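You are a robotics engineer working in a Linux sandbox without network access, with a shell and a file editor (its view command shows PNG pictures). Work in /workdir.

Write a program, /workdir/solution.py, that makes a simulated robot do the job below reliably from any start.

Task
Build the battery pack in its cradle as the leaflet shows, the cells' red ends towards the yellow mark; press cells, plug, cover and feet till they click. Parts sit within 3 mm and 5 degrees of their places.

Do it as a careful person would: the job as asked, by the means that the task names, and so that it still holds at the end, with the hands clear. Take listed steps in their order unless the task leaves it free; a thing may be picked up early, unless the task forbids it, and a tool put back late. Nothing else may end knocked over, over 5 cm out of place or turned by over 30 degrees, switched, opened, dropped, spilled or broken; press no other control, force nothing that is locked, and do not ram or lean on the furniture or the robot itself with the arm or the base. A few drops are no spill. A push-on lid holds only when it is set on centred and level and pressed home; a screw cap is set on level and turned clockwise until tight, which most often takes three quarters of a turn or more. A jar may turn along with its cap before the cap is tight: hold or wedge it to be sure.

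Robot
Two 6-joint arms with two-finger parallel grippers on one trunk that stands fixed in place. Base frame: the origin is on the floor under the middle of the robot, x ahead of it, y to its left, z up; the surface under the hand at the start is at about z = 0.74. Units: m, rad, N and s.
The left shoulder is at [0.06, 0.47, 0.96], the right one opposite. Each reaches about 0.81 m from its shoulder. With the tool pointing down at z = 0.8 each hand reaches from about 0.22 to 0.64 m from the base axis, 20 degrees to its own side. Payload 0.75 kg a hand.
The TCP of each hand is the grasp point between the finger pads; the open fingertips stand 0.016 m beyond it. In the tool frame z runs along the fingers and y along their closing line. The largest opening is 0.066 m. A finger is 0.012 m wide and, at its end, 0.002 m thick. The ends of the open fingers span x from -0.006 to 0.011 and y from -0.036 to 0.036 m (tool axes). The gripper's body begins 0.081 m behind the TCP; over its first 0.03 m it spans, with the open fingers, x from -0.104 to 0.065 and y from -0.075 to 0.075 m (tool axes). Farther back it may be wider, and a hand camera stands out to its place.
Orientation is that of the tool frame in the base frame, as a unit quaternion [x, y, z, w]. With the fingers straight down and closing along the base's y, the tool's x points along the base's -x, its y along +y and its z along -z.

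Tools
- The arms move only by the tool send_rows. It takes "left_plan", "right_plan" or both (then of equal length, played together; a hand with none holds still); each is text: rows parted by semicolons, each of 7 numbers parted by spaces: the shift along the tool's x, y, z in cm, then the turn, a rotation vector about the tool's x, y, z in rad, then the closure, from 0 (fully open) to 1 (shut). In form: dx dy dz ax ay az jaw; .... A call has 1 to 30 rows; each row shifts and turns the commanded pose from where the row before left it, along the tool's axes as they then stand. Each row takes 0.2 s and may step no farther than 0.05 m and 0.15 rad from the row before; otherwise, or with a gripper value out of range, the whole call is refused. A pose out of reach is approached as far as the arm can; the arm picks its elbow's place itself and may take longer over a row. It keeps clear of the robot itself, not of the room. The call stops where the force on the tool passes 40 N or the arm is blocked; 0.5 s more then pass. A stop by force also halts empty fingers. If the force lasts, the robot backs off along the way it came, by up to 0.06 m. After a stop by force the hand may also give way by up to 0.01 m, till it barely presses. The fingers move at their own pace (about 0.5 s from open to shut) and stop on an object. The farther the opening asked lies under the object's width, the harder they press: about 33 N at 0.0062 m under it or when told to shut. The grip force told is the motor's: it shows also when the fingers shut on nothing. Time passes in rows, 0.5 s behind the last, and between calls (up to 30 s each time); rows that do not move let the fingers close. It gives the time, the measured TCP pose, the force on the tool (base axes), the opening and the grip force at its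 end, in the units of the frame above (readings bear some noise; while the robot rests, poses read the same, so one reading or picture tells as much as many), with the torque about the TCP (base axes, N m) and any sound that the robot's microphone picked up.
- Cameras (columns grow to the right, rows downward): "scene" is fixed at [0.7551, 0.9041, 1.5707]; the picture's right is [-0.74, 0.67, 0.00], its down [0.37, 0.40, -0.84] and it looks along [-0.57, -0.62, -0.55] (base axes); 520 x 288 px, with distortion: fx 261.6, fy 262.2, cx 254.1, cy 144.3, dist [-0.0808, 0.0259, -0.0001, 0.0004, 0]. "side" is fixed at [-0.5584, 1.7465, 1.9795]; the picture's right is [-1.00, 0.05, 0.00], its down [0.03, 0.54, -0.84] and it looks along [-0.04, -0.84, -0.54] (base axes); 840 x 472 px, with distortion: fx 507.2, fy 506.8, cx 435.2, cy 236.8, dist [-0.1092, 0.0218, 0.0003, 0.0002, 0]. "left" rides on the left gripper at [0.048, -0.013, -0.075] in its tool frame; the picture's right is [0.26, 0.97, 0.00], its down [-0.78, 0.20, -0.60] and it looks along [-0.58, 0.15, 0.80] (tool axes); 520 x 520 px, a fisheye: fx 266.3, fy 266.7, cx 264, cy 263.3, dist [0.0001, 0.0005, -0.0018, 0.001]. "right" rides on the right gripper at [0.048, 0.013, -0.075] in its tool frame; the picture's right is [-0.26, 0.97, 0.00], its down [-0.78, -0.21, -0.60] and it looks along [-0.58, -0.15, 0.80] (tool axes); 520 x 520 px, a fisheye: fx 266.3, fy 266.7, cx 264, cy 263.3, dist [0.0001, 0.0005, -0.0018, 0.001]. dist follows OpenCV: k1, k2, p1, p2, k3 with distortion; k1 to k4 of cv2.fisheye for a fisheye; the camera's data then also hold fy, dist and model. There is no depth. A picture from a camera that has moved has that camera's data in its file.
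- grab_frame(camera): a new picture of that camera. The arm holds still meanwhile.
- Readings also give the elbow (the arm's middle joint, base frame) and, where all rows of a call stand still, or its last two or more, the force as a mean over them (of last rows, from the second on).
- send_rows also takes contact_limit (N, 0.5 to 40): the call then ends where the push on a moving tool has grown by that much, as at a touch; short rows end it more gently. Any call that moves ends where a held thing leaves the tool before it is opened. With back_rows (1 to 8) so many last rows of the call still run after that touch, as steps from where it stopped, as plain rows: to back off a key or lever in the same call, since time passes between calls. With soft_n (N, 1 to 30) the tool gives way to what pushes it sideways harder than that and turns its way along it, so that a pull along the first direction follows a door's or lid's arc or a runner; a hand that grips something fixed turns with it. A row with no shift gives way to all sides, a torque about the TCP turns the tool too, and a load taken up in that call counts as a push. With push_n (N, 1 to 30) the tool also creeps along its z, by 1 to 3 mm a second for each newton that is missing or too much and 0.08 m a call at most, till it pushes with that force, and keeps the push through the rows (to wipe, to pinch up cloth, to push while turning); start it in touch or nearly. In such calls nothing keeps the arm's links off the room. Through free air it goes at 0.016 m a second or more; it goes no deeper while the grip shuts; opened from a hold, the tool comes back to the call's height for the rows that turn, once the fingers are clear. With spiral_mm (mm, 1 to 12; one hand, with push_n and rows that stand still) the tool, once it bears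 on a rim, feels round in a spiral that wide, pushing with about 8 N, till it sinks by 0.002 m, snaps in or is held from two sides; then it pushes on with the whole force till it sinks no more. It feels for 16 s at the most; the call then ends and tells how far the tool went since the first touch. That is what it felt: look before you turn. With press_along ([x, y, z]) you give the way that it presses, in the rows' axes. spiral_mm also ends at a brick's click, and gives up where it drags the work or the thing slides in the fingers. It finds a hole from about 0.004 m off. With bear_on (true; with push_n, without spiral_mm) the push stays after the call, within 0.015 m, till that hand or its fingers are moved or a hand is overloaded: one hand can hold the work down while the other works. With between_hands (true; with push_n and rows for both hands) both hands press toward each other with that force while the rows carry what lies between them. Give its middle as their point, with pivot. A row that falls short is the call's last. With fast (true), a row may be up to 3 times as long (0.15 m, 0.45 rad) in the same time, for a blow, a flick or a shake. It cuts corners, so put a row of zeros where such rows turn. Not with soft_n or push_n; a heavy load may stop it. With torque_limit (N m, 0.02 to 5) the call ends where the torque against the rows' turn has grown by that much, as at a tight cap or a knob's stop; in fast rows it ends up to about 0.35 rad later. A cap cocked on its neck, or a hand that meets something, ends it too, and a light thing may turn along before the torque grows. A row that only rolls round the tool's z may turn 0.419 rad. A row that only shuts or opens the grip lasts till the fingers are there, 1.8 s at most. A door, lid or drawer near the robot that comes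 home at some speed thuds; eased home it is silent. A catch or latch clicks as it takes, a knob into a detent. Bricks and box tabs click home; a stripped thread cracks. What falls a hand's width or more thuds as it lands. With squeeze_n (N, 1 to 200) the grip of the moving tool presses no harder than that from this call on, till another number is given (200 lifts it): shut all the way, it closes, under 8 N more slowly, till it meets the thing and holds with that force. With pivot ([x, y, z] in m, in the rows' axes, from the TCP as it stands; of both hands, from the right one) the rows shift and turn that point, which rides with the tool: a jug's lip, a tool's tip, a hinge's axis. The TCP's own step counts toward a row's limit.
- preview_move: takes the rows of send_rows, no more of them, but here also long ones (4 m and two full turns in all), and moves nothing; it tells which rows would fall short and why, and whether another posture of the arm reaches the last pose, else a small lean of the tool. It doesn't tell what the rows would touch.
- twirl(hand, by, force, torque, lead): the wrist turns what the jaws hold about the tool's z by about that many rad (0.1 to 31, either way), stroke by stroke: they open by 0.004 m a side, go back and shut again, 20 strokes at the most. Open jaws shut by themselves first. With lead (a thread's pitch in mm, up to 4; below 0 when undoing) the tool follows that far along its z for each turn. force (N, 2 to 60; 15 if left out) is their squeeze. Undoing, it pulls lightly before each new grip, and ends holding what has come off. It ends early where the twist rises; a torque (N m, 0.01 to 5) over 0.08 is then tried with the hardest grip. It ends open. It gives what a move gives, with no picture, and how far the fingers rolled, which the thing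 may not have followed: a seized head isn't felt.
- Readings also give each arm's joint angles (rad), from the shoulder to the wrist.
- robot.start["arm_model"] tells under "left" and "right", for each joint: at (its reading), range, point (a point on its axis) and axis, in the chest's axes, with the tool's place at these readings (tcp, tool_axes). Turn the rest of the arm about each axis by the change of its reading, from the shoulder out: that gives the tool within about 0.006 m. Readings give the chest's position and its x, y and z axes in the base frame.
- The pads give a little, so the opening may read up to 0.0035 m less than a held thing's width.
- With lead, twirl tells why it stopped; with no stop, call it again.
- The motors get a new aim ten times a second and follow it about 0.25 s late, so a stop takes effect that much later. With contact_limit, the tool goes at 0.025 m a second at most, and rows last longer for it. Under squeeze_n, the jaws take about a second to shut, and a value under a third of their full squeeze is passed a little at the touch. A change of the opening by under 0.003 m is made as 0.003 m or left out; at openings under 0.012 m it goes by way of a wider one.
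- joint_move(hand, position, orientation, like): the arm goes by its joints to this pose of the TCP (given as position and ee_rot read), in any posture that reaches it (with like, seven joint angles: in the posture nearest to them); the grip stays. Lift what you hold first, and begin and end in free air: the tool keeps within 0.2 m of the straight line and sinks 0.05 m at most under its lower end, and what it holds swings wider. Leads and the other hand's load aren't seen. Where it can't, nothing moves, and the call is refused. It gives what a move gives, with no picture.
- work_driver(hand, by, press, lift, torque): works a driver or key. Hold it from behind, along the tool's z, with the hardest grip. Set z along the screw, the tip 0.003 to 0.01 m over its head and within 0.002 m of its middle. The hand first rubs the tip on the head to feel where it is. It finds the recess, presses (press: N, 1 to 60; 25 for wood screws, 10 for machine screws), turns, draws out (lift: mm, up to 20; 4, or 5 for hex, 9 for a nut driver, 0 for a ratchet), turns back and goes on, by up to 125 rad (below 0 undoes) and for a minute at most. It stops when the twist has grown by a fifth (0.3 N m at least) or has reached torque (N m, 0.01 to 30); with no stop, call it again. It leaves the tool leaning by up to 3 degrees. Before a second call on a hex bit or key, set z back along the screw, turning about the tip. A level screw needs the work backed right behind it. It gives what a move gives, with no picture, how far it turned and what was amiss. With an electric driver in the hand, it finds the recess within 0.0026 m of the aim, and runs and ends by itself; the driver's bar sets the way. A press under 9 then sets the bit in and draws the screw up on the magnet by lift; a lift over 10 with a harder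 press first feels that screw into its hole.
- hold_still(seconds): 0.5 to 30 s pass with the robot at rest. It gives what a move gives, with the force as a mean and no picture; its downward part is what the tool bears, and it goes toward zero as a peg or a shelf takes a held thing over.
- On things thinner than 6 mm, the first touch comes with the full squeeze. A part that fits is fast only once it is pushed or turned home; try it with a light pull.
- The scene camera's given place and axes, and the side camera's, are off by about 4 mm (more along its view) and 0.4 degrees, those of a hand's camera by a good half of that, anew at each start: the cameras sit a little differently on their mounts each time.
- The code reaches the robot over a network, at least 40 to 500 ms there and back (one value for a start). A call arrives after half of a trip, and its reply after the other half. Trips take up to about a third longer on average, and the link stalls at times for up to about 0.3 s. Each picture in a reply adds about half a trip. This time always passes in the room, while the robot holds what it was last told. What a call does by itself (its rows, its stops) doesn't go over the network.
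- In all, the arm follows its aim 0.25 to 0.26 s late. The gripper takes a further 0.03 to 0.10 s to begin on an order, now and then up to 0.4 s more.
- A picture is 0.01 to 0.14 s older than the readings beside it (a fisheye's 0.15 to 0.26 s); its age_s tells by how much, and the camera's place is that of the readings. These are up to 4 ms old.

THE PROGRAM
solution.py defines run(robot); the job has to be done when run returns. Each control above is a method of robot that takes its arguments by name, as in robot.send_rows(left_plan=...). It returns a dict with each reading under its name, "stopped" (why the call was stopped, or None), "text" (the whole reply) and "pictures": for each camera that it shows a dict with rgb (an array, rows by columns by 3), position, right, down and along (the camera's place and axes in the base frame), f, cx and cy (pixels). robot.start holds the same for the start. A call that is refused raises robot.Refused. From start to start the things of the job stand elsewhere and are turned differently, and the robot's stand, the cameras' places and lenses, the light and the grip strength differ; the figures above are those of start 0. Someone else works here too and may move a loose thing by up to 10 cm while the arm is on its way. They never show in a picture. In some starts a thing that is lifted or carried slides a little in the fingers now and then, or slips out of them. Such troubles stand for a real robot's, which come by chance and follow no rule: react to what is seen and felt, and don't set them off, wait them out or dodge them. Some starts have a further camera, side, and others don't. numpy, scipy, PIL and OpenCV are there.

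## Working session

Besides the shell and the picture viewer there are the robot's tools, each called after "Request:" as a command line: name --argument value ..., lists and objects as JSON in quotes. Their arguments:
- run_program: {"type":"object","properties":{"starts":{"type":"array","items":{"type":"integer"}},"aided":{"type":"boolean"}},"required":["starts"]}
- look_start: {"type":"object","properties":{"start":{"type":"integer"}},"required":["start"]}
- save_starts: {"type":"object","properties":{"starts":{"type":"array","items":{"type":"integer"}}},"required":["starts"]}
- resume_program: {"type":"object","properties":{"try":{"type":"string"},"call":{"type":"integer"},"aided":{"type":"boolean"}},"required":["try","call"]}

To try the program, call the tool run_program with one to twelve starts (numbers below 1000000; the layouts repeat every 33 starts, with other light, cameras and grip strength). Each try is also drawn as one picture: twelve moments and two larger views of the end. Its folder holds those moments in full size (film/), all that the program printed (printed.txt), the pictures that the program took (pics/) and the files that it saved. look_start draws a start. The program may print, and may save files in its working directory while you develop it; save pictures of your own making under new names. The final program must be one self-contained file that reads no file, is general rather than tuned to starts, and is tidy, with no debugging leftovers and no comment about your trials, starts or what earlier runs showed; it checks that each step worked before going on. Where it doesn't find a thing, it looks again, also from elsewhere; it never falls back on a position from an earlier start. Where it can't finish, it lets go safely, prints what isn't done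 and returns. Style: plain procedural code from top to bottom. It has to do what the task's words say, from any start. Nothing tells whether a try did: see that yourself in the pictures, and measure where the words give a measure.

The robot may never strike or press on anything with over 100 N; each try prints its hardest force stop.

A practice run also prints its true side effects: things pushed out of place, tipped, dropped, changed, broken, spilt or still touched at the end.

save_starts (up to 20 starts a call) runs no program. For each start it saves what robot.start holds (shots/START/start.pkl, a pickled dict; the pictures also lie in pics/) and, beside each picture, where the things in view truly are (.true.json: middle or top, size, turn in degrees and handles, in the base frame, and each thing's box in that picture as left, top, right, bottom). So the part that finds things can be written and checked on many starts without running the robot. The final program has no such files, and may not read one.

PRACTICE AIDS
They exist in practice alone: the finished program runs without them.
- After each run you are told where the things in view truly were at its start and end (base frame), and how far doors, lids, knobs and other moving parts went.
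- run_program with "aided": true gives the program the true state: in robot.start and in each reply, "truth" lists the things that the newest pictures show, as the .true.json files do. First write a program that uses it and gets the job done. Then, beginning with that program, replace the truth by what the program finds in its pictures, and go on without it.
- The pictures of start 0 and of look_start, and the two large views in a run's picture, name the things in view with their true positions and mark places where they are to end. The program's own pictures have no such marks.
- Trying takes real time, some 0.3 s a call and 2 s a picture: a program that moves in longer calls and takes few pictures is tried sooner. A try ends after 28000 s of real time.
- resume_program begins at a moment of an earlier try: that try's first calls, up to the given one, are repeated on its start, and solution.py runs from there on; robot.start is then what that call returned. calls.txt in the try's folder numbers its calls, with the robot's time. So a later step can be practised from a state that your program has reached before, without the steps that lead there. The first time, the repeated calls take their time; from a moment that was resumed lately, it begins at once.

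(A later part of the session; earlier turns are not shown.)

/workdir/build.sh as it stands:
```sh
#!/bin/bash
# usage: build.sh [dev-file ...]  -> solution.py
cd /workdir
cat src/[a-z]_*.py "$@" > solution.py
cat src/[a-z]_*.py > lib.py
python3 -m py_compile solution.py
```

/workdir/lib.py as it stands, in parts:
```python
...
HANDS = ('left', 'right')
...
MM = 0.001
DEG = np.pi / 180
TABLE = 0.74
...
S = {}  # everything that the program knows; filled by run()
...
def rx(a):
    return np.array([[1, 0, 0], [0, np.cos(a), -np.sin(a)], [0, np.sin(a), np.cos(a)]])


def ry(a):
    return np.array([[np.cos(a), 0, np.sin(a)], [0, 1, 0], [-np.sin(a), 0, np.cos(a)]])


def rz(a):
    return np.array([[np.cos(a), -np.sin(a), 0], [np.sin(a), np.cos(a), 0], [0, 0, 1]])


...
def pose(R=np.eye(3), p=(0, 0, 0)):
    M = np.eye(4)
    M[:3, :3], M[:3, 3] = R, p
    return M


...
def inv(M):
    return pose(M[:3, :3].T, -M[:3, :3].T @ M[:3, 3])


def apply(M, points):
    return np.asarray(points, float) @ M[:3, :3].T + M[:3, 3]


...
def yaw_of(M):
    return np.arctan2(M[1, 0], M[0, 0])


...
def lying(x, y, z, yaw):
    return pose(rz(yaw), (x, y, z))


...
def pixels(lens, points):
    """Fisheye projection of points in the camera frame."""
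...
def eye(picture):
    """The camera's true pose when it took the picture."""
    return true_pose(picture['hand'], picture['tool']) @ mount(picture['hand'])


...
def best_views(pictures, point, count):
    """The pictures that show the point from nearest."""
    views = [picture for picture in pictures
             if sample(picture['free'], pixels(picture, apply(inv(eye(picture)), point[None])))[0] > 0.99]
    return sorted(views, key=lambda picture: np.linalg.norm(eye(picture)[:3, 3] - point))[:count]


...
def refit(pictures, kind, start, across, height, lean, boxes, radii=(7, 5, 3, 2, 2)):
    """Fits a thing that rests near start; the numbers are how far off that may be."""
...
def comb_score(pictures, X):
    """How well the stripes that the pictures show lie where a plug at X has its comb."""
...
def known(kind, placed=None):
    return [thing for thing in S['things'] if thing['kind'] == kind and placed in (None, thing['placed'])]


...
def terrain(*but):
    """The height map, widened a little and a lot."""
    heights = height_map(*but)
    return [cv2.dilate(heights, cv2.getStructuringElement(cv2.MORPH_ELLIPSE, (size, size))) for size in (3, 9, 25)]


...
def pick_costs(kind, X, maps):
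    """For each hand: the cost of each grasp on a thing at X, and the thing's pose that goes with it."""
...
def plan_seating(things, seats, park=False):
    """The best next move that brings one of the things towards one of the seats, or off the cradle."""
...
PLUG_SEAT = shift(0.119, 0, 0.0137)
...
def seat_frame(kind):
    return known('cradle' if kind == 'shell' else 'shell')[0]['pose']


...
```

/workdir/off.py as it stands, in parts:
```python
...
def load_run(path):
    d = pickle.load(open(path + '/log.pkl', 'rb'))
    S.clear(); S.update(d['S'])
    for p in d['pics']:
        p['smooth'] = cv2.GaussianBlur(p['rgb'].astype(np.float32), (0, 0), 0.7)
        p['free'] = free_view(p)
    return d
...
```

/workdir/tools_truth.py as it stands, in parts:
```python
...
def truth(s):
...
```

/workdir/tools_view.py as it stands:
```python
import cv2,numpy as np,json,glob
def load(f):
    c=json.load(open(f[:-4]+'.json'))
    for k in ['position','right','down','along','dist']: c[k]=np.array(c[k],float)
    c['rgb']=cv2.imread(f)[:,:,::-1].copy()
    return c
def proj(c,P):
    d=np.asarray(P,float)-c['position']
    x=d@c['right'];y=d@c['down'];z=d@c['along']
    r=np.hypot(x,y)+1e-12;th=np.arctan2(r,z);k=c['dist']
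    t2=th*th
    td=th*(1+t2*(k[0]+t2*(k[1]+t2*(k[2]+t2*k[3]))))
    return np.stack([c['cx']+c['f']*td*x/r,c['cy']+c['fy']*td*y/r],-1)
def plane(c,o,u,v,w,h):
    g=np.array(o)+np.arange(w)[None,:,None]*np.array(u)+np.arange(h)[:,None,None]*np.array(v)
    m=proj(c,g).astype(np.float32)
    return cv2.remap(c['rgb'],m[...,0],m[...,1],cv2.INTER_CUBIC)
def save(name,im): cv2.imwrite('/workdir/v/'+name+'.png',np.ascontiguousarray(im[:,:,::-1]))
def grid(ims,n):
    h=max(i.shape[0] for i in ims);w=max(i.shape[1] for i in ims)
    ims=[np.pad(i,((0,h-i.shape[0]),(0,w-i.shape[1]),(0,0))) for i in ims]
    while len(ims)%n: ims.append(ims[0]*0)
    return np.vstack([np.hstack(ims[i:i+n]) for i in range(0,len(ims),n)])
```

```bash
cd /workdir; ls runs | tail -12; grep -v "settle\|track" runs/015_start2/printed.txt | cut -c1-170 | head -190
```

```text
010_start22
010_start27
010_start5
011_start0
012_start0
012_start1
013_start0
014_start0
015_start0
015_start1
015_start2
016_start0
[56|11] SURVEY {'holder': 1, 'shell': 1, 'cover': 1, 'cell': 6, 'board': 1, 'plug': 1, 'foot': 2}
[56|11] PLAN cell left spot cost 1.4 lean 1 6 from [436.   78.3 752.2] to [410.  90. 749.]
[107|20] SURVEY {'holder': 1, 'shell': 1, 'cover': 1, 'cell': 6, 'board': 1, 'plug': 1, 'foot': 2}
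[126|20] PLAN cell right spot cost 2.0 lean 12 0 from [489.3 -16.1 753.6] to [ 310. -130.  749.]
[144|23]  grip True [ 0.2  0.3  0.9  0.  -0.3 -0.3] 48 48 0.94 w 16.9
[154|24]  grip True [-0.1  0.1  0.1 -0.  -1.3 -0.3] 48 47 0.94 w 16.9
[164|25] PLAN cell left spot cost 2.5 lean 10 18 from [551.5  65.6 751.9] to [570. 210. 749.]
[190|27]   STOP stopped in row 5 (left hand): the held thing left the tool; the commanded pose is now the measured one
[217|35] SURVEY {'holder': 1, 'shell': 1, 'cover': 1, 'cell': 6, 'board': 1, 'plug': 1, 'foot': 2}
[233|35] PLAN shell left seat0 cost 1.3 lean 0 0 from [471.4 277.  739. ] to [495.2  56.2 744.9]
[251|38]  grip True [ 0.4  0.3 -0.1 -0.2  0.1 -0. ] 186 186 0.90 w 57.4
[254|38]   STOP stopped in row 4 (left hand): the held thing left the tool; the commanded pose is now the measured one
[282|46] SURVEY {'holder': 1, 'shell': 1, 'cover': 1, 'cell': 6, 'board': 1, 'plug': 1, 'foot': 2}
[301|46] PLAN shell left seat0 cost 2.2 lean 6 6 from [472.3 283.  739.5] to [495.2  56.2 744.9]
[317|49]  grip True [ 0.1  0.4  0.  -0.3  0.2  0.3] 164 164 0.89 w 57.4
[323|50]  grip True [-0.   0.  -0.2  0.1  0.1  0. ] 175 176 0.95 w 57.4
[323|50]  station [-0.  -0.5  0.1 -0.  -0.  -0.1] [(47, 0.89)]
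[327|51]  grip True [-0.1 -0.   0.  -0.1 -0.3 -0. ] 167 168 0.90 w 57.4
[327|51]  station [ 0.  -0.2  0.1 -0.   0.1 -0. ] [(82, 0.87)]
[332|51] push 0 [ 0.1 -0.3  3. ] [0.6, -0.8, 2.6] 0
[334|51] push 3 [ 0.3 -0.4  0.9] [-8.0, 8.0, 3.5] 0
[335|51] push 8 [ 0.2 -0.3  0.6] [1.4, 0.2, 13.8] 0
[346|52]  station [-0.1 -0.1  0.3 -0.   0.   0.1] [(171, 1.0)]
[346|52] SEATED [-0.8 -0.3 -0.3 -0.8 -0.3 -0.1]
[346|52] PLAN cell left seat1 cost 0.1 lean 0 7 from [411.8  58.7 748.2] to [509.3  56.9 756.3]
[363|55]  grip True [-0.  -0.4 -0.1  0.  -0.1 -0. ] 47 48 0.85 w 16.9
[368|56]  grip True [ 0.4  0.2  0.2 -0.   0.3  0.5] 46 48 0.84 w 16.9
[368|56]  station [-0.  -0.5  0.   0.   0.1  0.1] [(75, 1.0), (115, 0.93)]
[370|57]  grip True [-0.   0.  -0.   0.   0.1 -0.1] 47 50 0.85 w 16.9
[370|57]  station [-0.1 -0.7  0.1 -0.   0.1  0.1] [(60, 0.87), (97, 0.92)]
[377|57] push 0 [1.  0.3 9.4] [-8.2, 5.2, 4.1] 0
[378|57] push 3 [1.2 0.4 8.4] [-9.9, 8.8, 6.7] 0
[380|57]   SOUND heard: snap
[380|57] push 8 [ 0.9 -0.   3.2] [-13.1, 11.4, 8.8] 1
[387|58]  station [ 0.2 -0.2 -0.1  0.  -0.   0.1] [(129, 1.0), (191, 0.89)]
[387|58] SEATED [ 0.3 -0.3  2.4 -0.   0.3 -0.4]
[387|58] PLAN cell left seat0 cost 0.2 lean 1 7 from [304.7 250.2 748.3] to [510.1 126.9 756.3]
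[407|61]  grip True [ 0.1  0.3  0.4  0.   0.  -0.1] 41 41 0.84 w 16.9
[412|62]  grip True [-0.2 -0.1  0.3 -0.   0.1  0.1] 41 42 0.84 w 16.9
[412|62]  station [ 0.8 -0.7  0.  -0.   0.  -0. ] [(95, 0.95), (65, 0.77)]
[414|63]  grip True [-0.1 -0.   0.2 -0.   0.1  0.1] 41 41 0.84 w 16.9
[414|63]  station [ 0.9 -0.5  0.1  0.  -0.  -0. ] [(93, 0.93), (69, 0.78)]
[422|63] push 0 [ 0.3 -1.   7.6] [-9.0, 7.9, 5.0] 0
[423|63] push 3 [ 0.1 -0.   6.9] [5.6, -3.8, 7.5] 0
[425|63]   SOUND heard: snap
[425|63] push 8 [ 0.1 -0.2  2.9] [2.9, -2.6, 8.7] 1
[431|64]  station [ 0.6 -0.1 -0.1 -0.  -0.   0. ] [(170, 0.97), (209, 0.87)]
[431|64] SEATED [-1.8 -1.   5.7  0.  -0.4 -0.8]
[431|64] PLAN cell right seat0 cost 0.4 lean 6 15 from [ 311.9 -129.3  749.2] to [508.5 -13.1 756.3]
[452|67]  grip True [-0.1 -0.2 -0.1 -0.   0.6 -0.1] 57 57 0.98 w 16.9
[457|68]  grip True [-0.1 -0.   0.4  0.   0.6 -0. ] 54 54 0.93 w 16.9
[457|68]  station [ 0.3 -0.1  0.2  0.  -0.   0. ] [(75, 1.0), (56, 0.93)]
[459|69]  grip True [-0.   0.   0.2  0.   0.7 -0.3] 55 56 0.95 w 16.9
[459|69]  station [ 0.3 -0.2  0.2 -0.  -0.   0. ] [(65, 1.0), (71, 1.0)]
[466|69] push 0 [ 0.7 -0.2  5.1] [0.5, -1.1, 7.9] 0
[468|69]   SOUND heard: snap
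[468|69] push 3 [ 1.  -0.   1.9] [-13.3, -16.8, 8.6] 1
[474|70]  station [ 1.4 -0.2  0.5 -0.  -0.   0.1] [(106, 1.0), (124, 0.98)]
[474|70] SEATED [-0.1 -0.1  2.7  0.   2.1 -0.2]
[474|70] PLAN cell left seat1 cost 1.7 lean 12 0 from [307.9  44.6 753.2] to [480.5  57.2 756.3]
[498|73]  grip True [-0.2 -0.2 -0.3  0.   0.2  1.2] 42 47 0.81 w 16.9
[503|74]  grip True [-0.   0.2 -0.1 -0.   0.  -0.1] 43 45 0.83 w 16.9
[503|74]  station [-0.2 -1.   0.1 -0.   0.   0.1] [(79, 1.0), (62, 0.81)]
[508|75]  grip True [ 0.3  0.  -0.  -0.   0.4 -0.3] 43 47 0.81 w 16.9
[508|75]  station [-0.1 -0.9 -0.1 -0.  -0.   0.1] [(69, 0.95), (61, 0.81)]
[515|75] push 0 [1.5 0.8 8.4] [-16.1, 16.0, 7.1] 0
[516|75] push 3 [1.5 0.9 7.8] [4.8, -5.3, 11.9] 0
[518|75] push 8 [1.6 1.  7.7] [-6.5, 5.4, 16.3] 0
[520|75] push 14 [1.5 1.1 7.5] [4.9, -5.2, 24.2] 0
[522|75] push 20 [1.6 1.1 7.4] [3.7, -4.8, 27.4] 0
[528|76]  station [-0.1  0.6 -0.1  0.   0.   0.1] [(113, 1.0), (122, 0.85)]
[528|76] SEATED [ 2.5  0.2  0.1 -0.  -0.1 -0.5]
[528|76] PLAN cell right seat1 cost 2.4 lean 16 11 from [ 280.1 -268.5  747.6] to [479.7 -12.8 756.3]
[549|79]  grip True [ 0.7  0.2  0.1 -0.   0.3 -0.3] 43 43 0.98 w 16.9
[555|80]  grip True [ 0.3  0.1  0.3  0.  -0.  -0.2] 41 40 0.89 w 16.9
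[555|80]  station [-0.2  1.   0.2  0.  -0.   0.2] [(93, 0.92), (57, 0.6)]
[557|81]  grip True [ 0.1 -0.   0.1  0.  -0.   0. ] 41 42 0.91 w 16.9
[557|81]  station [-0.2  0.8  0.2 -0.  -0.   0.2] [(90, 0.9), (58, 0.62)]
[564|81] push 0 [1.1 0.1 6.9] [-10.6, -11.8, 7.2] 0
[566|81] push 3 [1.3 0.2 5.6] [-18.8, -18.7, 9.3] 0
[568|81] push 8 [1.2 0.4 5.3] [-4.2, -4.5, 18.7] 0
[570|81] push 14 [1.2 0.2 5.3] [-4.2, -4.3, 22.6] 0
[571|81] push 20 [0.8 0.1 3.3] [4.8, 2.9, 28.0] 0
[578|82]  station [ 0.8  1.   0.5 -0.  -0.1  0.1] [(162, 0.9), (183, 0.92)]
[578|82] SEATED [ 1.6 -0.   3.8 -0.  -0.5 -0.3]
[578|82] PLAN cell left seat0 cost 4.9 lean 22 18 from [624.7 143.5 749.2] to [481.3 127.2 756.3]
[599|85]  grip True [ 0.1 -0.3 -0.3  0.  -0.2 -0.2] 51 51 0.94 w 16.7
[606|86]  grip True [ 0.   0.2  0.  -0.   0.1  0.4] 51 51 0.93 w 16.7
[606|86]  station [-0.   0.1  0.3 -0.  -0.1 -0. ] [(58, 1.0), (50, 1.0)]
[608|87]  grip True [ 0.1 -0.   0.1  0.  -0.   0. ] 50 50 0.91 w 16.7
[608|87]  station [ 0.  -0.   0.5 -0.  -0.1 -0. ] [(55, 1.0), (51, 1.0)]
[615|87] push 0 [ 0.7 -0.5  7.8] [-6.0, 3.9, 6.3] 0
[616|87] push 3 [ 0.6 -0.4  3.9] [11.5, -10.5, 7.0] 0
[618|87]   SOUND heard: snap
[618|87] push 8 [ 0.6 -0.1  1.2] [2.1, -2.0, 12.8] 1
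[625|88]  station [-0.1 -0.3  0.3  0.  -0.   0.1] [(78, 1.0), (66, 0.88)]
[625|88] SEATED [ 2.4 -0.1  4.6 -0.  -3.2 -0. ]
[625|88] PLAN board left seat0 cost 0.9 lean 6 6 from [367.7  40.  744.1] to [494.9  57.  747.4]
[643|91]  grip True [-0.3 -0.2 -0.  -0.4  0.1 -0.1] 51 49 0.76 w 0.4
[646|92]  grip True [ 0.2  0.2 -0.   0.3  0.1 -0.2] 50 49 0.75 w 0.4
[646|92]  station [0.  0.3 0.3 0.  0.1 0. ] [(65, 1.0), (78, 1.0)]
[650|93]  grip True [-0.1 -0.1  0.1  0.4  0.2  0.1] 48 50 0.72 w 0.4
[650|93]  station [-0.  -0.4 -0.1 -0.   0.   0. ] [(58, 1.0), (69, 1.0)]
[657|93] push 0 [ 0.4 -0.2  5.5] [-11.4, 11.6, 8.1] 0
[659|93] push 3 [ 0.2 -0.5  1.8] [7.5, -8.3, 6.0] 0
[661|93] push 8 [ 0.1 -0.2  1. ] [12.6, -11.2, 18.5] 0
[667|94]  station [ 0.9 -0.3  0.2 -0.   0.   0.1] [(155, 0.95), (173, 0.99)]
[667|94] SEATED [ -1.1   2.    0.    0.1  -9.6 179.7]
[667|94] PLAN plug right spot cost 6.1 lean 35 36 from [ 480.  -330.8  747.4] to [ 490.  -310.   752.2]
[690|97]  grip True [-0.1 -0.1 -0.5 -0.   0.4  0.1] 59 59 1.00 w 39.1
[695|98]  grip True [-0.2 -0.  -0.  -0.1  0.  -0.1] 43 43 0.72 w 39.1
[705|99] PLAN plug right seat0 cost 0.1 lean 7 6 from [ 492.9 -314.   749.2] to [493.6 -62.  758.6]
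[724|102]  grip True [-0.3  0.1 -0.3  0.   0.3 -0.2] 52 52 0.88 w 39.1
[731|103]  grip True [ 0.2  0.   0.1  0.1 -0.1 -0.1] 56 56 0.93 w 39.1
[731|103]  station [0.8 0.1 0.3 0.  0.  0.2] [(108, 0.91), (140, 0.97)]
[733|104]  grip True [ 0.1 -0.1  0.1 -0.1 -0.1  0. ] 58 58 0.98 w 39.1
[733|104]  station [ 0.8 -0.1  0.2  0.  -0.   0.1] [(105, 0.92), (125, 0.93)]
[740|104] push 0 [-0.   0.5  5.5] [-16.5, -17.1, 12.4] 0
[741|104] push 3 [1.2 0.1 1.5] [-1.8, -1.5, 11.0] 0
[743|104]   SOUND heard: snap
[743|104] push 8 [1.2 0.4 0.6] [-12.1, -11.6, 16.7] 1
[750|105]  station [-0.3 -0.   0.3  0.  -0.1  0.1] [(168, 0.94), (153, 0.92)]
[750|105] SEATED [ 2.1 -0.1  0.7  0.3  0.4 -0.3]
[750|105] PLAN cover right seat0 cost 1.9 lean 30 29 from [ 430.9 -202.6  740. ] to [494.9  57.  752.9]
[769|108]  grip True [-0.7 -0.2  0.1 -0.1  0.2 -0.3] 132 131 1.00 w 57.0
[775|109]  grip True [ 0.   0.   0.1  0.1 -0.   0. ] 130 130 0.98 w 57.0
[775|109]  station [ 0.   0.1  0.   0.  -0.   0.1] [(46, 1.0), (0, 0.0)]
[779|110]  grip True [-0.1 -0.   0.  -0.1  0.   0. ] 130 130 0.99 w 57.0
[779|110]  station [ 0. -0. -0. -0. -0.  0.] [(45, 1.0), (0, 0.0)]
[785|110] push 0 [-1.2  1.4  9.1] [-12.5, -11.1, 11.3] 0
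[787|110] push 3 [-1.8  1.9  9.1] [-6.2, -4.2, 12.0] 0
[789|110] push 8 [-1.9  1.8  8.9] [15.0, 12.7, 16.6] 0
[790|110] push 14 [-2.   1.6  8.6] [1.1, -0.8, 22.4] 0
[792|110] push 20 [-1.8  1.1  7.1] [-12.0, -10.1, 28.3] 0
[799|111]  station [-0.1 -0.   0.1  0.  -0.   0. ] [(54, 0.83), (0, 0.0)]
[799|111] SEATED [-0.4 -0.9  3.3 -0.5  1.6 -0.4]
[799|111] PLAN foot right seat1 cost 1.2 lean 17 18 from [ 361.9 -283.8  738.5] to [494.1 -21.  769.1]
[823|114]  grip False [0. 0. 0. 0. 0. 0.] 9 9 0.24 w 21.9
[851|122] SURVEY {'holder': 1, 'shell': 1, 'cover': 1, 'cell': 6, 'board': 1, 'plug': 1, 'foot': 2}
[860|122] PLAN foot right seat1 cost 1.2 lean 17 18 from [ 363.7 -281.6  738.8] to [494.1 -21.  769.1]
[879|125]  grip False [0. 0. 0. 0. 0. 0.] 4 4 0.11 w 21.9
[907|133] SURVEY {'holder': 1, 'shell': 1, 'cover': 1, 'cell': 6, 'board': 1, 'plug': 1, 'foot': 2}
[916|133] PLAN foot right seat1 cost 1.2 lean 17 18 from [ 577.  -241.9  738.8] to [494.1 -21.  769.1]
[934|136]  grip False [0. 0. 0. 0. 0. 0.] 4 4 0.15 w 12.3
[963|144] SURVEY {'holder': 1, 'shell': 1, 'cover': 1, 'cell': 6, 'board': 1, 'plug': 1, 'foot': 2}
[972|144] PLAN foot right seat1 cost 1.2 lean 17 18 from [ 364.3 -281.4  738.5] to [494.1 -21.  769.1]
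[990|147]  grip False [0. 0. 0. 0. 0. 0.] 7 7 0.23 w 21.9
[1018|155] SURVEY {'holder': 1, 'shell': 1, 'cover': 1, 'cell': 6, 'board': 1, 'plug': 1, 'foot': 2}
[1027|155] PLAN foot right seat1 cost 1.2 lean 17 18 from [ 361.7 -286.   738.9] to [494.1 -21.  769.1]
[1041|158]  grip False [0. 0. 0. 0. 0. 0.] 3 3 0.12 w 12.3
[1067|166] SURVEY {'holder': 1, 'shell': 1, 'cover': 1, 'cell': 6, 'board': 1, 'plug': 1, 'foot': 2}
[1075|166] PLAN foot right seat1 cost 1.2 lean 17 18 from [ 357.5 -286.1  738.5] to [494.1 -21.  769.1]
[1092|169]  grip False [0. 0. 0. 0. 0. 0.] 0 3 0.00 w 21.9
[1120|177] SURVEY {'holder': 1, 'shell': 1, 'cover': 1, 'cell': 6, 'board': 1, 'plug': 1, 'foot': 2}
[1128|177] PLAN foot right seat1 cost 1.2 lean 17 18 from [ 353.8 -290.7  738.7] to [494.1 -21.  769.1]
[1146|180]  grip False [0. 0. 0. 0. 0. 0.] 1 3 0.03 w 21.9
[1174|188] SURVEY {'holder': 1, 'shell': 1, 'cover': 1, 'cell': 6, 'board': 1, 'plug': 1, 'foot': 2}
[1182|188] PLAN foot right seat1 cost 1.2 lean 17 18 from [ 354.3 -289.   738.8] to [494.1 -21.  769.1]
[1196|191]  grip False [0. 0. 0. 0. 0. 0.] 5 12 0.18 w 12.3
[1223|199] SURVEY {'holder': 1, 'shell': 1, 'cover': 1, 'cell': 6, 'board': 1, 'plug': 1, 'foot': 2}
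[1232|199] PLAN foot right seat1 cost 1.2 lean 17 18 from [ 347.5 -290.5  738.9] to [494.1 -21.  769.1]
[1247|202]  grip False [0. 0. 0. 0. 0. 0.] 5 5 0.17 w 21.9
[1276|210] SURVEY {'holder': 1, 'shell': 1, 'cover': 1, 'cell': 6, 'board': 1, 'plug': 1, 'foot': 2}
Not done: the foot and what comes after it.
cpu 133
```

```bash
cd /workdir; cat off.py; cat tplan.py; cat tsurvey.py; cat tools_truth.py
```

```text
from lib import *
import lib, pickle
from tools_view import save, grid
np.set_printoptions(linewidth=200, suppress=True, precision=2)
def load_run(path):
    d = pickle.load(open(path + '/log.pkl', 'rb'))
    S.clear(); S.update(d['S'])
    for p in d['pics']:
        p['smooth'] = cv2.GaussianBlur(p['rgb'].astype(np.float32), (0, 0), 0.7)
        p['free'] = free_view(p)
    return d
def gam(im, g=0.5):
    return (255 * (np.clip(im, 0, 255) / 255.0) ** g).astype(np.uint8)
def ortho(p, frame, hx, hy, step, g=1.0, ticks=10, gain=1.0):
    """hx, hy, step in mm; y is up"""
    x, y = np.meshgrid(np.arange(-hx, hx + 1e-9, step), np.arange(hy, -hy - 1e-9, -step))
    at = pixels(p, apply(inv(eye(p)) @ frame, np.dstack([x, y, 0 * x]) * MM)).astype(np.float32)
    im = gam(cv2.remap(p['rgb'], at, None, cv2.INTER_CUBIC) * gain, g)
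    if ticks:
        for t in np.arange(-(hx // ticks) * ticks, hx + 1e-9, ticks):
            u = int(round((t + hx) / step)); cv2.line(im, (u, 0), (u, 14 if t == 0 else 6), (255, 0, 0), 1); cv2.line(im, (u, im.shape[0] - 7), (u, im.shape[0]), (255, 0, 0), 1)
        for t in np.arange(-(hy // ticks) * ticks, hy + 1e-9, ticks):
            v = int(round((hy - t) / step)); cv2.line(im, (0, v), (14 if t == 0 else 6, v), (255, 0, 0), 1); cv2.line(im, (im.shape[1] - 7, v), (im.shape[1], v), (255, 0, 0), 1)
    return im
def overlay(p, X, outline, scale=2, g=1.0, crop=None, agree=None, im=None):
    im = cv2.resize(gam(p['rgb'], g), None, fx=scale, fy=scale, interpolation=cv2.INTER_CUBIC) if im is None else im
    at = (pixels(p, apply(inv(eye(p)) @ X, outline[:, :3])) + 0.5) * scale - 0.5
    for i, a in enumerate(at):
        c = (0, 255, 255) if agree is None or agree[i] else (255, 0, 255)
        cv2.circle(im, (int(a[0] * 16), int(a[1] * 16)), 12, c, -1, cv2.LINE_AA, 4)
    if crop:
        c = at.mean(0).astype(int); h = crop * scale // 2
        im = np.pad(im, ((h, h), (h, h), (0, 0)))[max(c[1], 0):max(c[1], 0) + 2 * h, max(c[0], 0):max(c[0], 0) + 2 * h]
    return im
def bundle(P, make, params, X, sig_p=2.0, tie=(0.5 * MM, 0.15 * DEG), rounds=(8, 6, 4, 3, 2, 2, 2), common=(0.02, 0.02, 0.002, 0.02, 0.02, 0.1), any_sign=False, least=3.0, boxes=lambda X: ()):
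    """make(params dict, viewer) -> outline. Returns params, common pose, per-picture poses"""
    names = list(params); v = np.array([params[n] for n in names], float); v0 = v.copy(); X0 = X.copy()
    n = len(v); E = np.zeros((len(P), 6))
    sp = np.array([sig_p[k] for k in names]) if isinstance(sig_p, dict) else np.full(n, sig_p)
    for radius in rounds:
        N = n + 6 + 6 * len(P)
        pr = np.r_[sp, common, np.tile([tie[0]] * 3 + [tie[1]] * 3, len(P))] ** -2.0
        H = np.diag(pr); g = pr * np.r_[v - v0, untwist(inv(X0) @ X), E.ravel()]; res = []
        for i, p in enumerate(P):
            Xi = X @ twist(E[i]); cam = eye(p); M = inv(cam) @ Xi; viewer = apply(inv(Xi), cam[:3, 3])
            o = make(dict(zip(names, v)), viewer)
            keep = ~hidden(apply(Xi, o[:, :3]), cam[:3, 3], boxes(Xi))
            found, normal, st, iv = find_edges(p, M, o, radius)
            f = lambda pts: ((pixels(p, pts) - found) * normal).sum(1)
            pts = apply(M, o[:, :3]); miss = f(pts)
            slope = np.stack([f(pts + d * 1e-5) - miss for d in M[:3, :3].T], 1) / 1e-5
            J = np.zeros((len(o), N)); Jp = np.hstack([slope, np.cross(o[:, :3], slope)])
            J[:, n:n + 6] = Jp; J[:, n + 6 + 6 * i:n + 12 + 6 * i] = Jp
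            for k in range(n):
                for dlt in (1e-3, -1e-3):
                    w = v.copy(); w[k] += dlt; o2 = make(dict(zip(names, w)), viewer)
                    if o2.shape == o.shape: J[:, k] = (f(apply(M, o2[:, :3])) - miss) / dlt; break
            w = keep * iv * np.clip(st / least - 1, 0, 1) / (1 + (miss / (0.3 * radius)) ** 2) ** 2 / (0.45 * radius) ** 2
            H += J.T @ (J * w[:, None]); g += J.T @ (w * miss); res += list(miss[(w > 0) & (np.abs(miss) < 2)])
        st = -np.linalg.solve(H, g); v = v + st[:n]; X = X @ twist(st[n:n + 6]); E += st[n + 6:].reshape(-1, 6)
    sd = np.sqrt(np.diag(np.linalg.inv(H)))[:n]
    print({k: f'{a:.2f}±{b:.2f}' for k, a, b in zip(names, v, sd)}, 'rms', round(float(np.std(res)), 2), len(res), 'pose', X[:3, 3] * 1000, rotvec(X[:3, :3]) / DEG)
    print('scatter', E.std(0) * np.r_[[1000] * 3, [1 / DEG] * 3])
    return dict(zip(names, v)), X, [X @ twist(e) for e in E]
def stack(P, Xs, frame, hx, hy, step, near=60, g=0.6, gain=1.5, ticks=5):
    acc = 0; ws = 1e-9
    x, y = np.meshgrid(np.arange(-hx, hx + 1e-9, step), np.arange(hy, -hy - 1e-9, -step))
    for p, X in zip(P, Xs):
        L = apply(frame, np.dstack([x, y, 0 * x]) * MM); v = apply(inv(X), eye(p)[:3, 3])
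        at = pixels(p, apply(inv(eye(p)) @ X, L)).astype(np.float32)
        w = cv2.remap(p['free'], at, None, cv2.INTER_LINEAR) * np.exp(-(np.linalg.norm(L[..., :2] - v[:2], axis=-1) / MM / near) ** 4)
        acc = acc + cv2.remap(p['rgb'].astype(np.float32), at, None, cv2.INTER_CUBIC) * w[..., None]; ws = ws + w
    im = gam(acc / ws[..., None] * gain, g)
    for t in np.arange(-(hx // ticks) * ticks, hx + 1e-9, ticks):
        u = int(round((t + hx) / step)); cv2.line(im, (u, 0), (u, 14 if t == 0 else 6), (255, 0, 0), 1); cv2.line(im, (u, im.shape[0] - 7), (u, im.shape[0]), (255, 0, 0), 1)
    for t in np.arange(-(hy // ticks) * ticks, hy + 1e-9, ticks):
        v = int(round((hy - t) / step)); cv2.line(im, (0, v), (14 if t == 0 else 6, v), (255, 0, 0), 1); cv2.line(im, (im.shape[1] - 7, v), (im.shape[1], v), (255, 0, 0), 1)
    return im
def plot(series, w=480, h=260, title='', dots=False, ylim=None):
    im = np.full((h, w, 3), 255, np.uint8)
    xs = np.concatenate([s[0] for s in series]); ys = np.concatenate([s[1] for s in series])
    x0, x1 = xs.min(), xs.max(); y0, y1 = ylim or (ys.min(), ys.max())
    f = lambda x, y: (int(30 + (x - x0) / (x1 - x0 + 1e-9) * (w - 40)), int(h - 15 - (y - y0) / (y1 - y0 + 1e-9) * (h - 35)))
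    if y0 < 0 < y1: cv2.line(im, f(x0, 0), f(x1, 0), (200, 200, 200))
    if x0 < 0 < x1: cv2.line(im, f(0, y0), f(0, y1), (200, 200, 200))
    for (x, y), c in zip(series, [(0, 0, 0), (220, 0, 0), (0, 0, 230), (0, 160, 0), (200, 0, 200), (0, 170, 170)] * 3):
        pts = [f(a, b) for a, b in zip(x, y)]
        if dots:
            for p in pts: cv2.circle(im, p, 2, c, -1)
        else: cv2.polylines(im, [np.int32(pts)], False, c, 1, cv2.LINE_AA)
    cv2.putText(im, f'{title} y {y0:.1f}..{y1:.1f} x {x0:.1f}..{x1:.1f}', (30, 12), 0, 0.42, (0, 0, 0))
    return im
from off import *
from tools_truth import truth
import time,sys
def fake_world(s):
    T=truth(s); S.clear(); S['things']=[]
    g=lambda n:[t for t in T if t['name']==n]
    h=g('cell holder'); b=g('protection board')[0]
    L=g('leaflet'); drive=g('laptop drive'); fan=g('dusty fan')
    dx,dy=(np.array(drive[0]['centre'][:2])-[0.492,0.275]) if drive else (np.array(fan[0]['centre'][:2])-[0.447,-0.57])
    S['cradle']=lying(0.493+dx,-0.10+dy,CRADLE_TOP,-np.pi/2)
    add=lambda k,X,p=False:S['things'].append(dict(kind=k,pose=X,placed=p))
    add('cradle',S['cradle'],True)
    at=lambda t,z:lying(*t['centre'][:2],z,t['yaw']*DEG)
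    for t in h: add('holder',at(t,TABLE))
    add('board',at(b,0.744)); add('shell',at(g('battery shell')[0],TABLE)@shift(-0.009)); add('cover',at(g('battery cover')[0],TABLE))
    for t in g('battery cell'): add('cell',at(t,t['centre'][2]))
    for t in g('rubber foot'): add('foot',at(t,TABLE))
    for t in g('plug block'): add('plug',at(t,0.748)@pose(rz(np.pi)@ry(-np.pi/2)))
    x,y=MAP[...,0]-dx,MAP[...,1]-dy; H=np.zeros(x.shape,np.float32)
    lx,ly,ya=(L[0]['centre'][0]-dx,L[0]['centre'][1]-dy,(L[0]['yaw']+90)*DEG) if L else (0.75,-0.14,0)
    u=(x-lx)*np.cos(ya)+(y-ly)*np.sin(ya)+0.105; v=-(x-lx)*np.sin(ya)+(y-ly)*np.cos(ya)
    H=np.where((u>0)&(abs(v)<0.22),np.minimum(0.015+1.8*u,0.27),H)
    H=np.where((np.hypot(x-0.492,y-0.275)<0.05),0.12,H); H=np.where(np.hypot(x-.447,y+.57)<0.04,0.03,H); H=np.where((y<-0.64)|(y>0.25)&(x>0.6),0.08,H)
    S['strangers']=H.astype(np.float32); S['bare']=(H==0)&(x>0.255)&((y<0.2)|(x>0.42))
def simulate(s):
    fake_world(s); out=[]; t0=time.time()
    def do(things,seats,park=False):
        for k in range(4):
            p=plan_seating(things,seats,park)
            if not np.isfinite(p['cost']): out.append(things[0]['kind']+':FAIL'); things[0]['placed']=True; return 0
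            lean=lambda M:int(np.degrees(np.arccos(min(1,-(M@p['grasp'])[2,2]))))
            out.append(f"{things[0]['kind'][:2]}{'>' if p['spot'] else ':'}{p['hand'][0].upper()}{p['cost']:.0f}({lean(p['from'])},{lean(p['to'])})")
            p['thing']['pose']=p['rest'] if p['spot'] else seats[p['seat']]
            if park: return
            if not p['spot']: p['thing']['placed']=True; return p['seat']
    sh=S['cradle']@SHELL_SEAT
    while True:
        w=[t for t in known('cell',False) if in_the_way(t)]
        if not w: break
        do(w,[sh@FAR_ROW[1]],True)
    do(known('shell'),[sh])
    for kind,row in (('cell',FAR_ROW),('cell',NEAR_ROW),('board',[BOARD_SEAT]),('plug',[PLUG_SEAT]),('cover',[COVER_SEAT]),('foot',FOOT_SEATS)):
        seats=[sh@x for x in row]
        while seats and known(kind,False): seats.pop(do(known(kind,False),seats) or 0)
    print(s,(S['cradle'][:2,3]*100).round(),' '.join(out),round(time.time()-t0),flush=True)
for s in sys.argv[1:]: simulate(int(s))
from off import *
from tools_truth import truth
import time,sys
names={'holder':'cell holder','shell':'battery shell','cover':'battery cover','cell':'battery cell','board':'protection board','plug':'plug block','foot':'rubber foot'}
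ims=[]
for a in sys.argv[1:]:
    s=int(a.split('start')[-1].split('/')[-1])%33
    d=load_run(a); P=d['pics'][:8]; T=truth(s); S['things']=[dict(kind='cradle',pose=S['cradle'],placed=True)]; S['trace']=[]; t0=time.time()
    survey(P); line=f'{s}: '; last=''
    for kind,sc,r in S['trace']:
        tt=[t for t in T if t['name']==names[kind]]
        e=min([np.linalg.norm(r['pose'][:2,3]-t['centre'][:2]) for t in tt]+[9])
        line+=(kind+' ' if kind!=last else '')+f"{sc:.2f}/{r['share']:.2f}{'' if e<0.025 else 'x'} "; last=kind
        if kind=='plug': line+=f"[{r['score']:.2f} x={r['pose'][2,0]:.0f}] "
    print(line,'board',len(known('board')),'n',len(S['things']),round(time.time()-t0,1))
    H=height_map(); im=cv2.applyColorMap(np.uint8(np.sqrt(H/0.27).clip(0,1)*255),cv2.COLORMAP_JET)[...,::-1].copy(); im[~S['bare']&(H==0)]=90
    ims.append(cv2.resize(np.ascontiguousarray(im.transpose(1,0,2)[::-1,::-1]),None,fx=.37,fy=.37,interpolation=cv2.INTER_AREA))
save('a',grid(ims,3))
import json,glob,pickle
def truth(s):
    seen={}
    out=[]
    for c in ['scene','left','right','side']:
        try: d=json.load(open(f'/workdir/shots/{s}/pics/000_{c}.true.json'))
        except: continue
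        for t in d['things']:
            k=(t['name'],tuple(t['centre']))
            if k not in seen:
                seen[k]=1; out.append(t)
    return out
```

```bash
cd /workdir; head -c 1500 runs/016_start0/printed.txt; echo; echo ----; head -5 runs/016_start0/calls.txt | cut -c1-300; echo ----; cut -c1-200 runs/015_start0/printed.txt | head -30; cat dev/probe.py; grep -rhi "short\|measured one\|blocked" runs/*/printed.txt | cut -c1-260 | sort | uniq -c | sort -rn | head -20
```

```text
t: 129.5
left_position: [0.2703, 0.1015, 0.8011]
left_ee_rot: [0.969, 0.032, 0.246, 0.016]
left_wrist_force: [3.3, -9.1, -6.1]
left_wrist_torque: [-0.22, 0.1, -0.11]
left_gripper_width: 0.066
left_grasp_force: 0.1
left_joint angles: [1.267, 0.459, 0.0, 1.967, -0.78, 0.698, -1.204]
left_elbow: [0.1159, 0.292, 1.203]
right_position: [0.2693, -0.4408, 0.9806]
right_ee_rot: [0.001, 1.0, 0.002, 0.01]
right_wrist_force: [0.4, 0.4, 0.1]
right_wrist_torque: [0.01, -0.03, 0.02]
right_gripper_width: 0.066
right_grasp_force: 0.0
right_joint angles: [0.138, -0.473, 0.0, 2.292, 0.002, 1.304, 0.138]
right_elbow: [-0.0232, -0.4811, 1.254]
left joints allow a turn about the tool's z of: [1.745, -4.189]
chest position: [-0.0001, 0.0001, 0.9601]
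chest axes: [[1.0, 0.0, 0.0], [0.0, 1.0, 0.0], [0.0, 0.0, 1.0]] None ['stopped', 'text', 't', 'left_position', 'left_ee_rot', 'left_wrist_force', 'left_wrist_torque', 'left_gripper_width', 'left_grasp_force', 'left_joint angles', 'left_elbow', 'right_position', 'right_ee_rot', 'right_wrist_force', 'right_wrist_torque', 'right_gripper_width', 'right_grasp_force', 'right_joint angles', 'right_elbow', "left joints allow a turn about the tool's z of", 'chest position', 'chest axes', 'pictures']

----
1 1.1 s joint_move
2 2.3 s joint_move
3 6.2 s send_rows
4 6.6 s preview_move
5 7.0 s preview_move
----
[65|12] SURVEY {'holder': 1, 'shell': 1, 'cover': 1, 'cell': 6, 'board': 1, 'plug': 1, 'foot': 2}
[65|12] PLAN cell right spot cost 1.3 lean 5 0 from [ 429.7 -144.6  752.1] to [ 530. -350.  749.]
[83|13]  track True [-0.7 -0.1  0.3  0.  -0.4  0. ] 85 1.00
[86|14]  track True [ 0.1 -0.1  0.5 -0.  -1.1 -0. ] 76 0.89
[89|14]  settle [ 0.1 -1.  -1.5] [-0.1  0.1 -0. ]
[94|15]  grip True [ 0.   0.1 -0.2 -0.  -0.5  0.2] 38 39 0.72 w 16.8
[101|16]  grip True [ 0.3  0.   0.4 -0.  -0.2 -0.2] 41 44 0.77 w 16.8
[111|17]  track True [ 2.  -2.4  0.5  0.  -1.3  0. ] 79 0.93
[111|17] PLAN cell right spot cost 1.4 lean 1 0 from [ 566.5 -184.1  749.1] to [ 490. -290.  749.]
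[127|18]  track True [-0.5 -0.6  0.4 -0.   1.3 -0.2] 79 0.93
[130|19]  track True [ 0.1  0.2 -0.  -0.   1.9 -0.3] 80 0.94
[132|19]  settle [-0.  -0.4 -3.6] [-0.1  0.3  0.1]
[137|20]  grip True [ 0.9 -0.1  0.5  0.   0.5 -0.6] 54 54 0.98 w 16.8
[144|21]  grip True [ 0.2  0.1 -0.2  0.   0.2 -0. ] 53 53 0.96 w 16.8
[156|22]  track True [ 1.   1.3 -0.   0.   0.9 -0.2] 83 0.98
[156|22] PLAN cell right spot cost 2.2 lean 12 11 from [541.2 -54.6 753.4] to [ 330. -330.  749.]
[168|23]  track True [ 1.   1.1  0.8 -0.  -0.6 -0. ] 84 0.99
[170|24]  track True [-0.1 -0.7  0.4 -0.  -0.9 -0.3] 84 0.99
[172|24]  settle [1.2 0.  1.9] [ 0.1  0.2 -0.2]
[178|25]  grip True [-1.5  0.1  0.   0.  -0.3 -0.1] 54 54 0.96 w 16.8
[189|26]  grip True [-0.1 -0.1 -0.3  0.   0.3 -0. ] 56 56 1.00 w 16.8
[200|27]  track True [-1.  -3.6 -0.7  0.  -0.4 -0.9] 85 1.00
[200|27] PLAN shell left seat0 cost 2.8 lean 29 29 from [386.3 115.4 739.2] to [491.5 -83.4 745.3]
[214|28]  track True [-0.1 -0.3  0.4  0.3 -0.3  0. ] 273 0.95
[216|29]  track True [-0.1 -0.1  0.   0.   0.  -0. ] 245 0.98
[221|29]  settle [-2.9 -2.1 24.5] [-0.2  1.  -1.2]
[253|37] SURVEY {'holder': 1, 'shell': 1, 'cover': 1, 'cell': 6, 'board': 1, 'plug': 1, 'foot': 1}
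[267|37] PLAN shell left seat0 cost 4.0 lean 30 29 from [386.  115.4 738.1] to [491.5 -83.4 745.3]
[272|38]  track True [ 1.7 -2.4  1.2 -0.  -0.6 -0.1] 222 0.93
[282|39]  track True [-1.8  2.5 -1.2  0.   0.2  0.1] 219 0.91


import pickle
def run(robot):
    begin(robot)
    move_both({h: [rest_pose(h)] for h in HANDS})
    rng = np.random.default_rng(0); out = []
    while len(out) < 260:
        h = HANDS[len(out) % 2]
        a = rng.uniform(0, 2 * np.pi)
        R = rot(np.array([np.cos(a), np.sin(a), 0]) * rng.uniform(0, 45) * DEG) @ rz(rng.uniform(0, 2 * np.pi)) @ DOWN
        M = pose(R, (0.49, rng.uniform(-0.1, 0.5) * SIDE[h], rng.uniform(0.755, 0.86)))
        path = [shift(-0.01 * i) @ M for i in range(27)]
        path = [P for P in path if in_reach(h, P)]
        if len(path) < 15: continue
        path = [shift(z=0.1) @ path[0]] + path
        path = route(h, S['aim'][h], path[0], 0.2)[::-6][::-1][-3:] + path[1:]
        rows = [untwist(inv(a) @ b) for a, b in zip([S['aim'][h]] + path, path)]
        text = '; '.join(' '.join('%.5f' % v for v in [*r[:3] * 100, *r[3:], 0]) for r in rows)
        try: r = robot.preview_move(**{h + '_plan': text})
        except robot.Refused as e: r = {'text': 'REFUSED ' + str(e)}
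        out.append((h, path, r['text']))
    pickle.dump(out, open('log.pkl', 'wb'))
    h = 'left'
    M = forward(h, np.array([-1.15, 0.52, 1.89, 0.79, 0.66, 1.3]))[0]
    move(h, shift(z=0.1) @ M, M)
    r = move(h, shift(-0.05) @ M); print(r['text'], r['stopped'], list(r))
      1 [420|50] push 22 [ -9.7 -12.6 -20.3   1.7  -1.8   0.4] [9.5, 13.3, 1.5] 0 stopped in row 4 (right hand): the force on the tool passed its limit at 43 N (the readings are from after the stop); the commanded pose is now the measured one
      1 [254|38]   STOP stopped in row 4 (left hand): the held thing left the tool; the commanded pose is now the measured one
      1 [190|27]   STOP stopped in row 5 (left hand): the held thing left the tool; the commanded pose is now the measured one
      1 2 26 [ 2.4  -0.44 -0.24] [-2.2, 1.8, 1.8] [-0.05, -0.13, -0.03] stopped in row 5 (left hand): the force on the tool passed its limit at 48 N (the readings are from after the stop); the commanded pose is now the measured one
      1 1 26 [ 4.63 -1.93  3.17] [-3.4, 1.5, 1.7] [0.11, 0.21, -0.06] stopped in row 6 (left hand): the force on the tool passed its limit at 43 N (the readings are from after the stop); the commanded pose is now the measured one
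      1 0 26 [2.08 1.04 1.65] [0.0, 0.2, 0.5] [0.01, 0.12, 0.02] stopped in row 5 (left hand): the force on the tool passed its limit at 44 N (the readings are from after the stop); the commanded pose is now the measured one
      1 0 20 [1.24 1.19 1.28] [-9.5, 5.9, 1.3] [0.04, -0.09, 0.01] stopped in row 5 (left hand): the force on the tool passed its limit at 40 N (the readings are from after the stop); the commanded pose is now the measured one
```

```bash
cd /workdir; cat > t1.py <<'E'
from off import *
import time
d=load_run('runs/015_start1')
for t in S['things']: print(t['kind'],t['placed'],t['pose'][:3,3]*1000,round(yaw_of(t['pose'])/DEG))
plug=known('plug')[0]; print(plug['pose'])
own=terrain(plug); picks=pick_costs('plug',plug['pose'],own)
for h in HANDS:
    c=picks[h][0]; print(h,[(i//2*6-180,i%2,round(c[i],1)) for i in range(len(c)) if np.isfinite(c[i])])
t0=time.time(); p=plan_seating([plug],[seat_frame('plug')@PLUG_SEAT]); print(p['cost'],time.time()-t0)
E
./build.sh; ./py t1.py
```

```text
cradle True [491.72  44.73 745.15] -90
shell True [491.36  54.51 745.15] -90
cell True [476.56 -15.41 756.55] -90
cell True [505.76  54.43 756.55] -90
cell True [506.16 124.43 756.55] -90
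cell True [476.96  54.59 756.55] -90
cell True [505.36 -15.57 756.55] -90
cell True [477.36 124.59 756.55] -90
board True [491.36  54.51 747.65] -90
holder False [347.02  36.84 739.32] 91
cover False [ 439.85 -169.4   739.49] 177
plug False [ 662.42 -264.51  750.55] 44
foot False [427.33 -75.05 738.45] 0
[[ 0.72  0.69  0.01  0.66]
 [ 0.69 -0.72  0.02 -0.26]
 [ 0.02 -0.01 -1.    0.75]
 [ 0.    0.    0.    1.  ]]
left []
right [(-168, 0, np.float64(0.4)), (-168, 1, np.float64(1.1)), (-162, 0, np.float64(0.3)), (-162, 1, np.float64(0.7)), (-156, 0, np.float64(0.4)), (-156, 1, np.float64(1.5)), (-150, 0, np.float64(0.7)), (-150, 1, np.float64(2.6)), (-144, 0, np.float64(0.9)), (-144, 1, np.float64(4.1))]
inf 0.7790951728820801
```

```bash
cd /workdir; cat > t1.py <<'E'
from off import *
from tools_truth import truth
d=load_run('runs/015_start1')
print([t for t in truth(1) if t['name'] in('plug block','rubber foot')])
P=d['pics']; print(len(P))
plug=known('plug')[0]
ims=[]
for grp in (P[:8],P[-8:]):
  V=best_views(grp,plug['pose'][:3,3],4)
  for p in V:
    at=pixels(p,apply(inv(eye(p)),plug['pose'][:3,3][None]))[0].astype(int)
    c=np.pad(p['rgb'],((40,40),(40,40),(0,0)))[at[1]:at[1]+80,at[0]:at[0]+80]
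    im=cv2.resize(c,None,fx=3,fy=3,interpolation=cv2.INTER_CUBIC); cv2.putText(im,f"{p['index']} {np.linalg.norm(eye(p)[:3,3]-plug['pose'][:3,3]):.2f}",(3,15),0,.5,(255,0,0)); ims.append(im)
  X=lying(*plug['pose'][:2,3],TABLE,yaw_of(plug['pose']))
  for turn, height in ((0, 10), (-90, 8)):
        start = lying(*X[:2, 3], X[2, 3] + height * MM, yaw_of(X)) @ pose(ry(turn * DEG))
        result = refit(V[:3], 'plug', start, 0.004, 0.0012, 0.03, [])
        print(turn,result['share'],[round(comb_score(V[:3],result['pose']@pose(f)),2) for f in (np.eye(3), rx(np.pi), ry(np.pi), rz(np.pi))])
save('a',grid(ims,4))
E
./py t1.py
```

```text
[{'name': 'plug block', 'centre': [0.665, -0.259, 0.748], 'size': [0.016, 0.04, 0.02], 'yaw': -136.0, 'tilt': 90, 'foot_top_z': [0.74, 0.756], 'box': [88, 151, 98, 156]}, {'name': 'rubber foot', 'centre': [0.429, -0.07, 0.746], 'size': [0.024, 0.014, 0.012], 'yaw': 1.0, 'tilt': 0, 'foot_top_z': [0.74, 0.752]}, {'name': 'rubber foot', 'centre': [0.584, -0.056, 0.746], 'size': [0.024, 0.014, 0.012], 'yaw': -75.0, 'tilt': 0, 'foot_top_z': [0.74, 0.752]}]
141
0 0.5544217687074829 [np.float64(0.02), np.float64(0.08), np.float64(0.02), np.float64(0.03)]
-90 0.54421768707483 [np.float64(0.05), np.float64(0.01), np.float64(0.08), np.float64(0.03)]
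0 0.6171003717472119 [np.float64(0.06), np.float64(0.11), np.float64(0.03), np.float64(-0.0)]
-90 0.5977859778597786 [np.float64(0.01), np.float64(0.02), np.float64(0.12), np.float64(0.08)]
```

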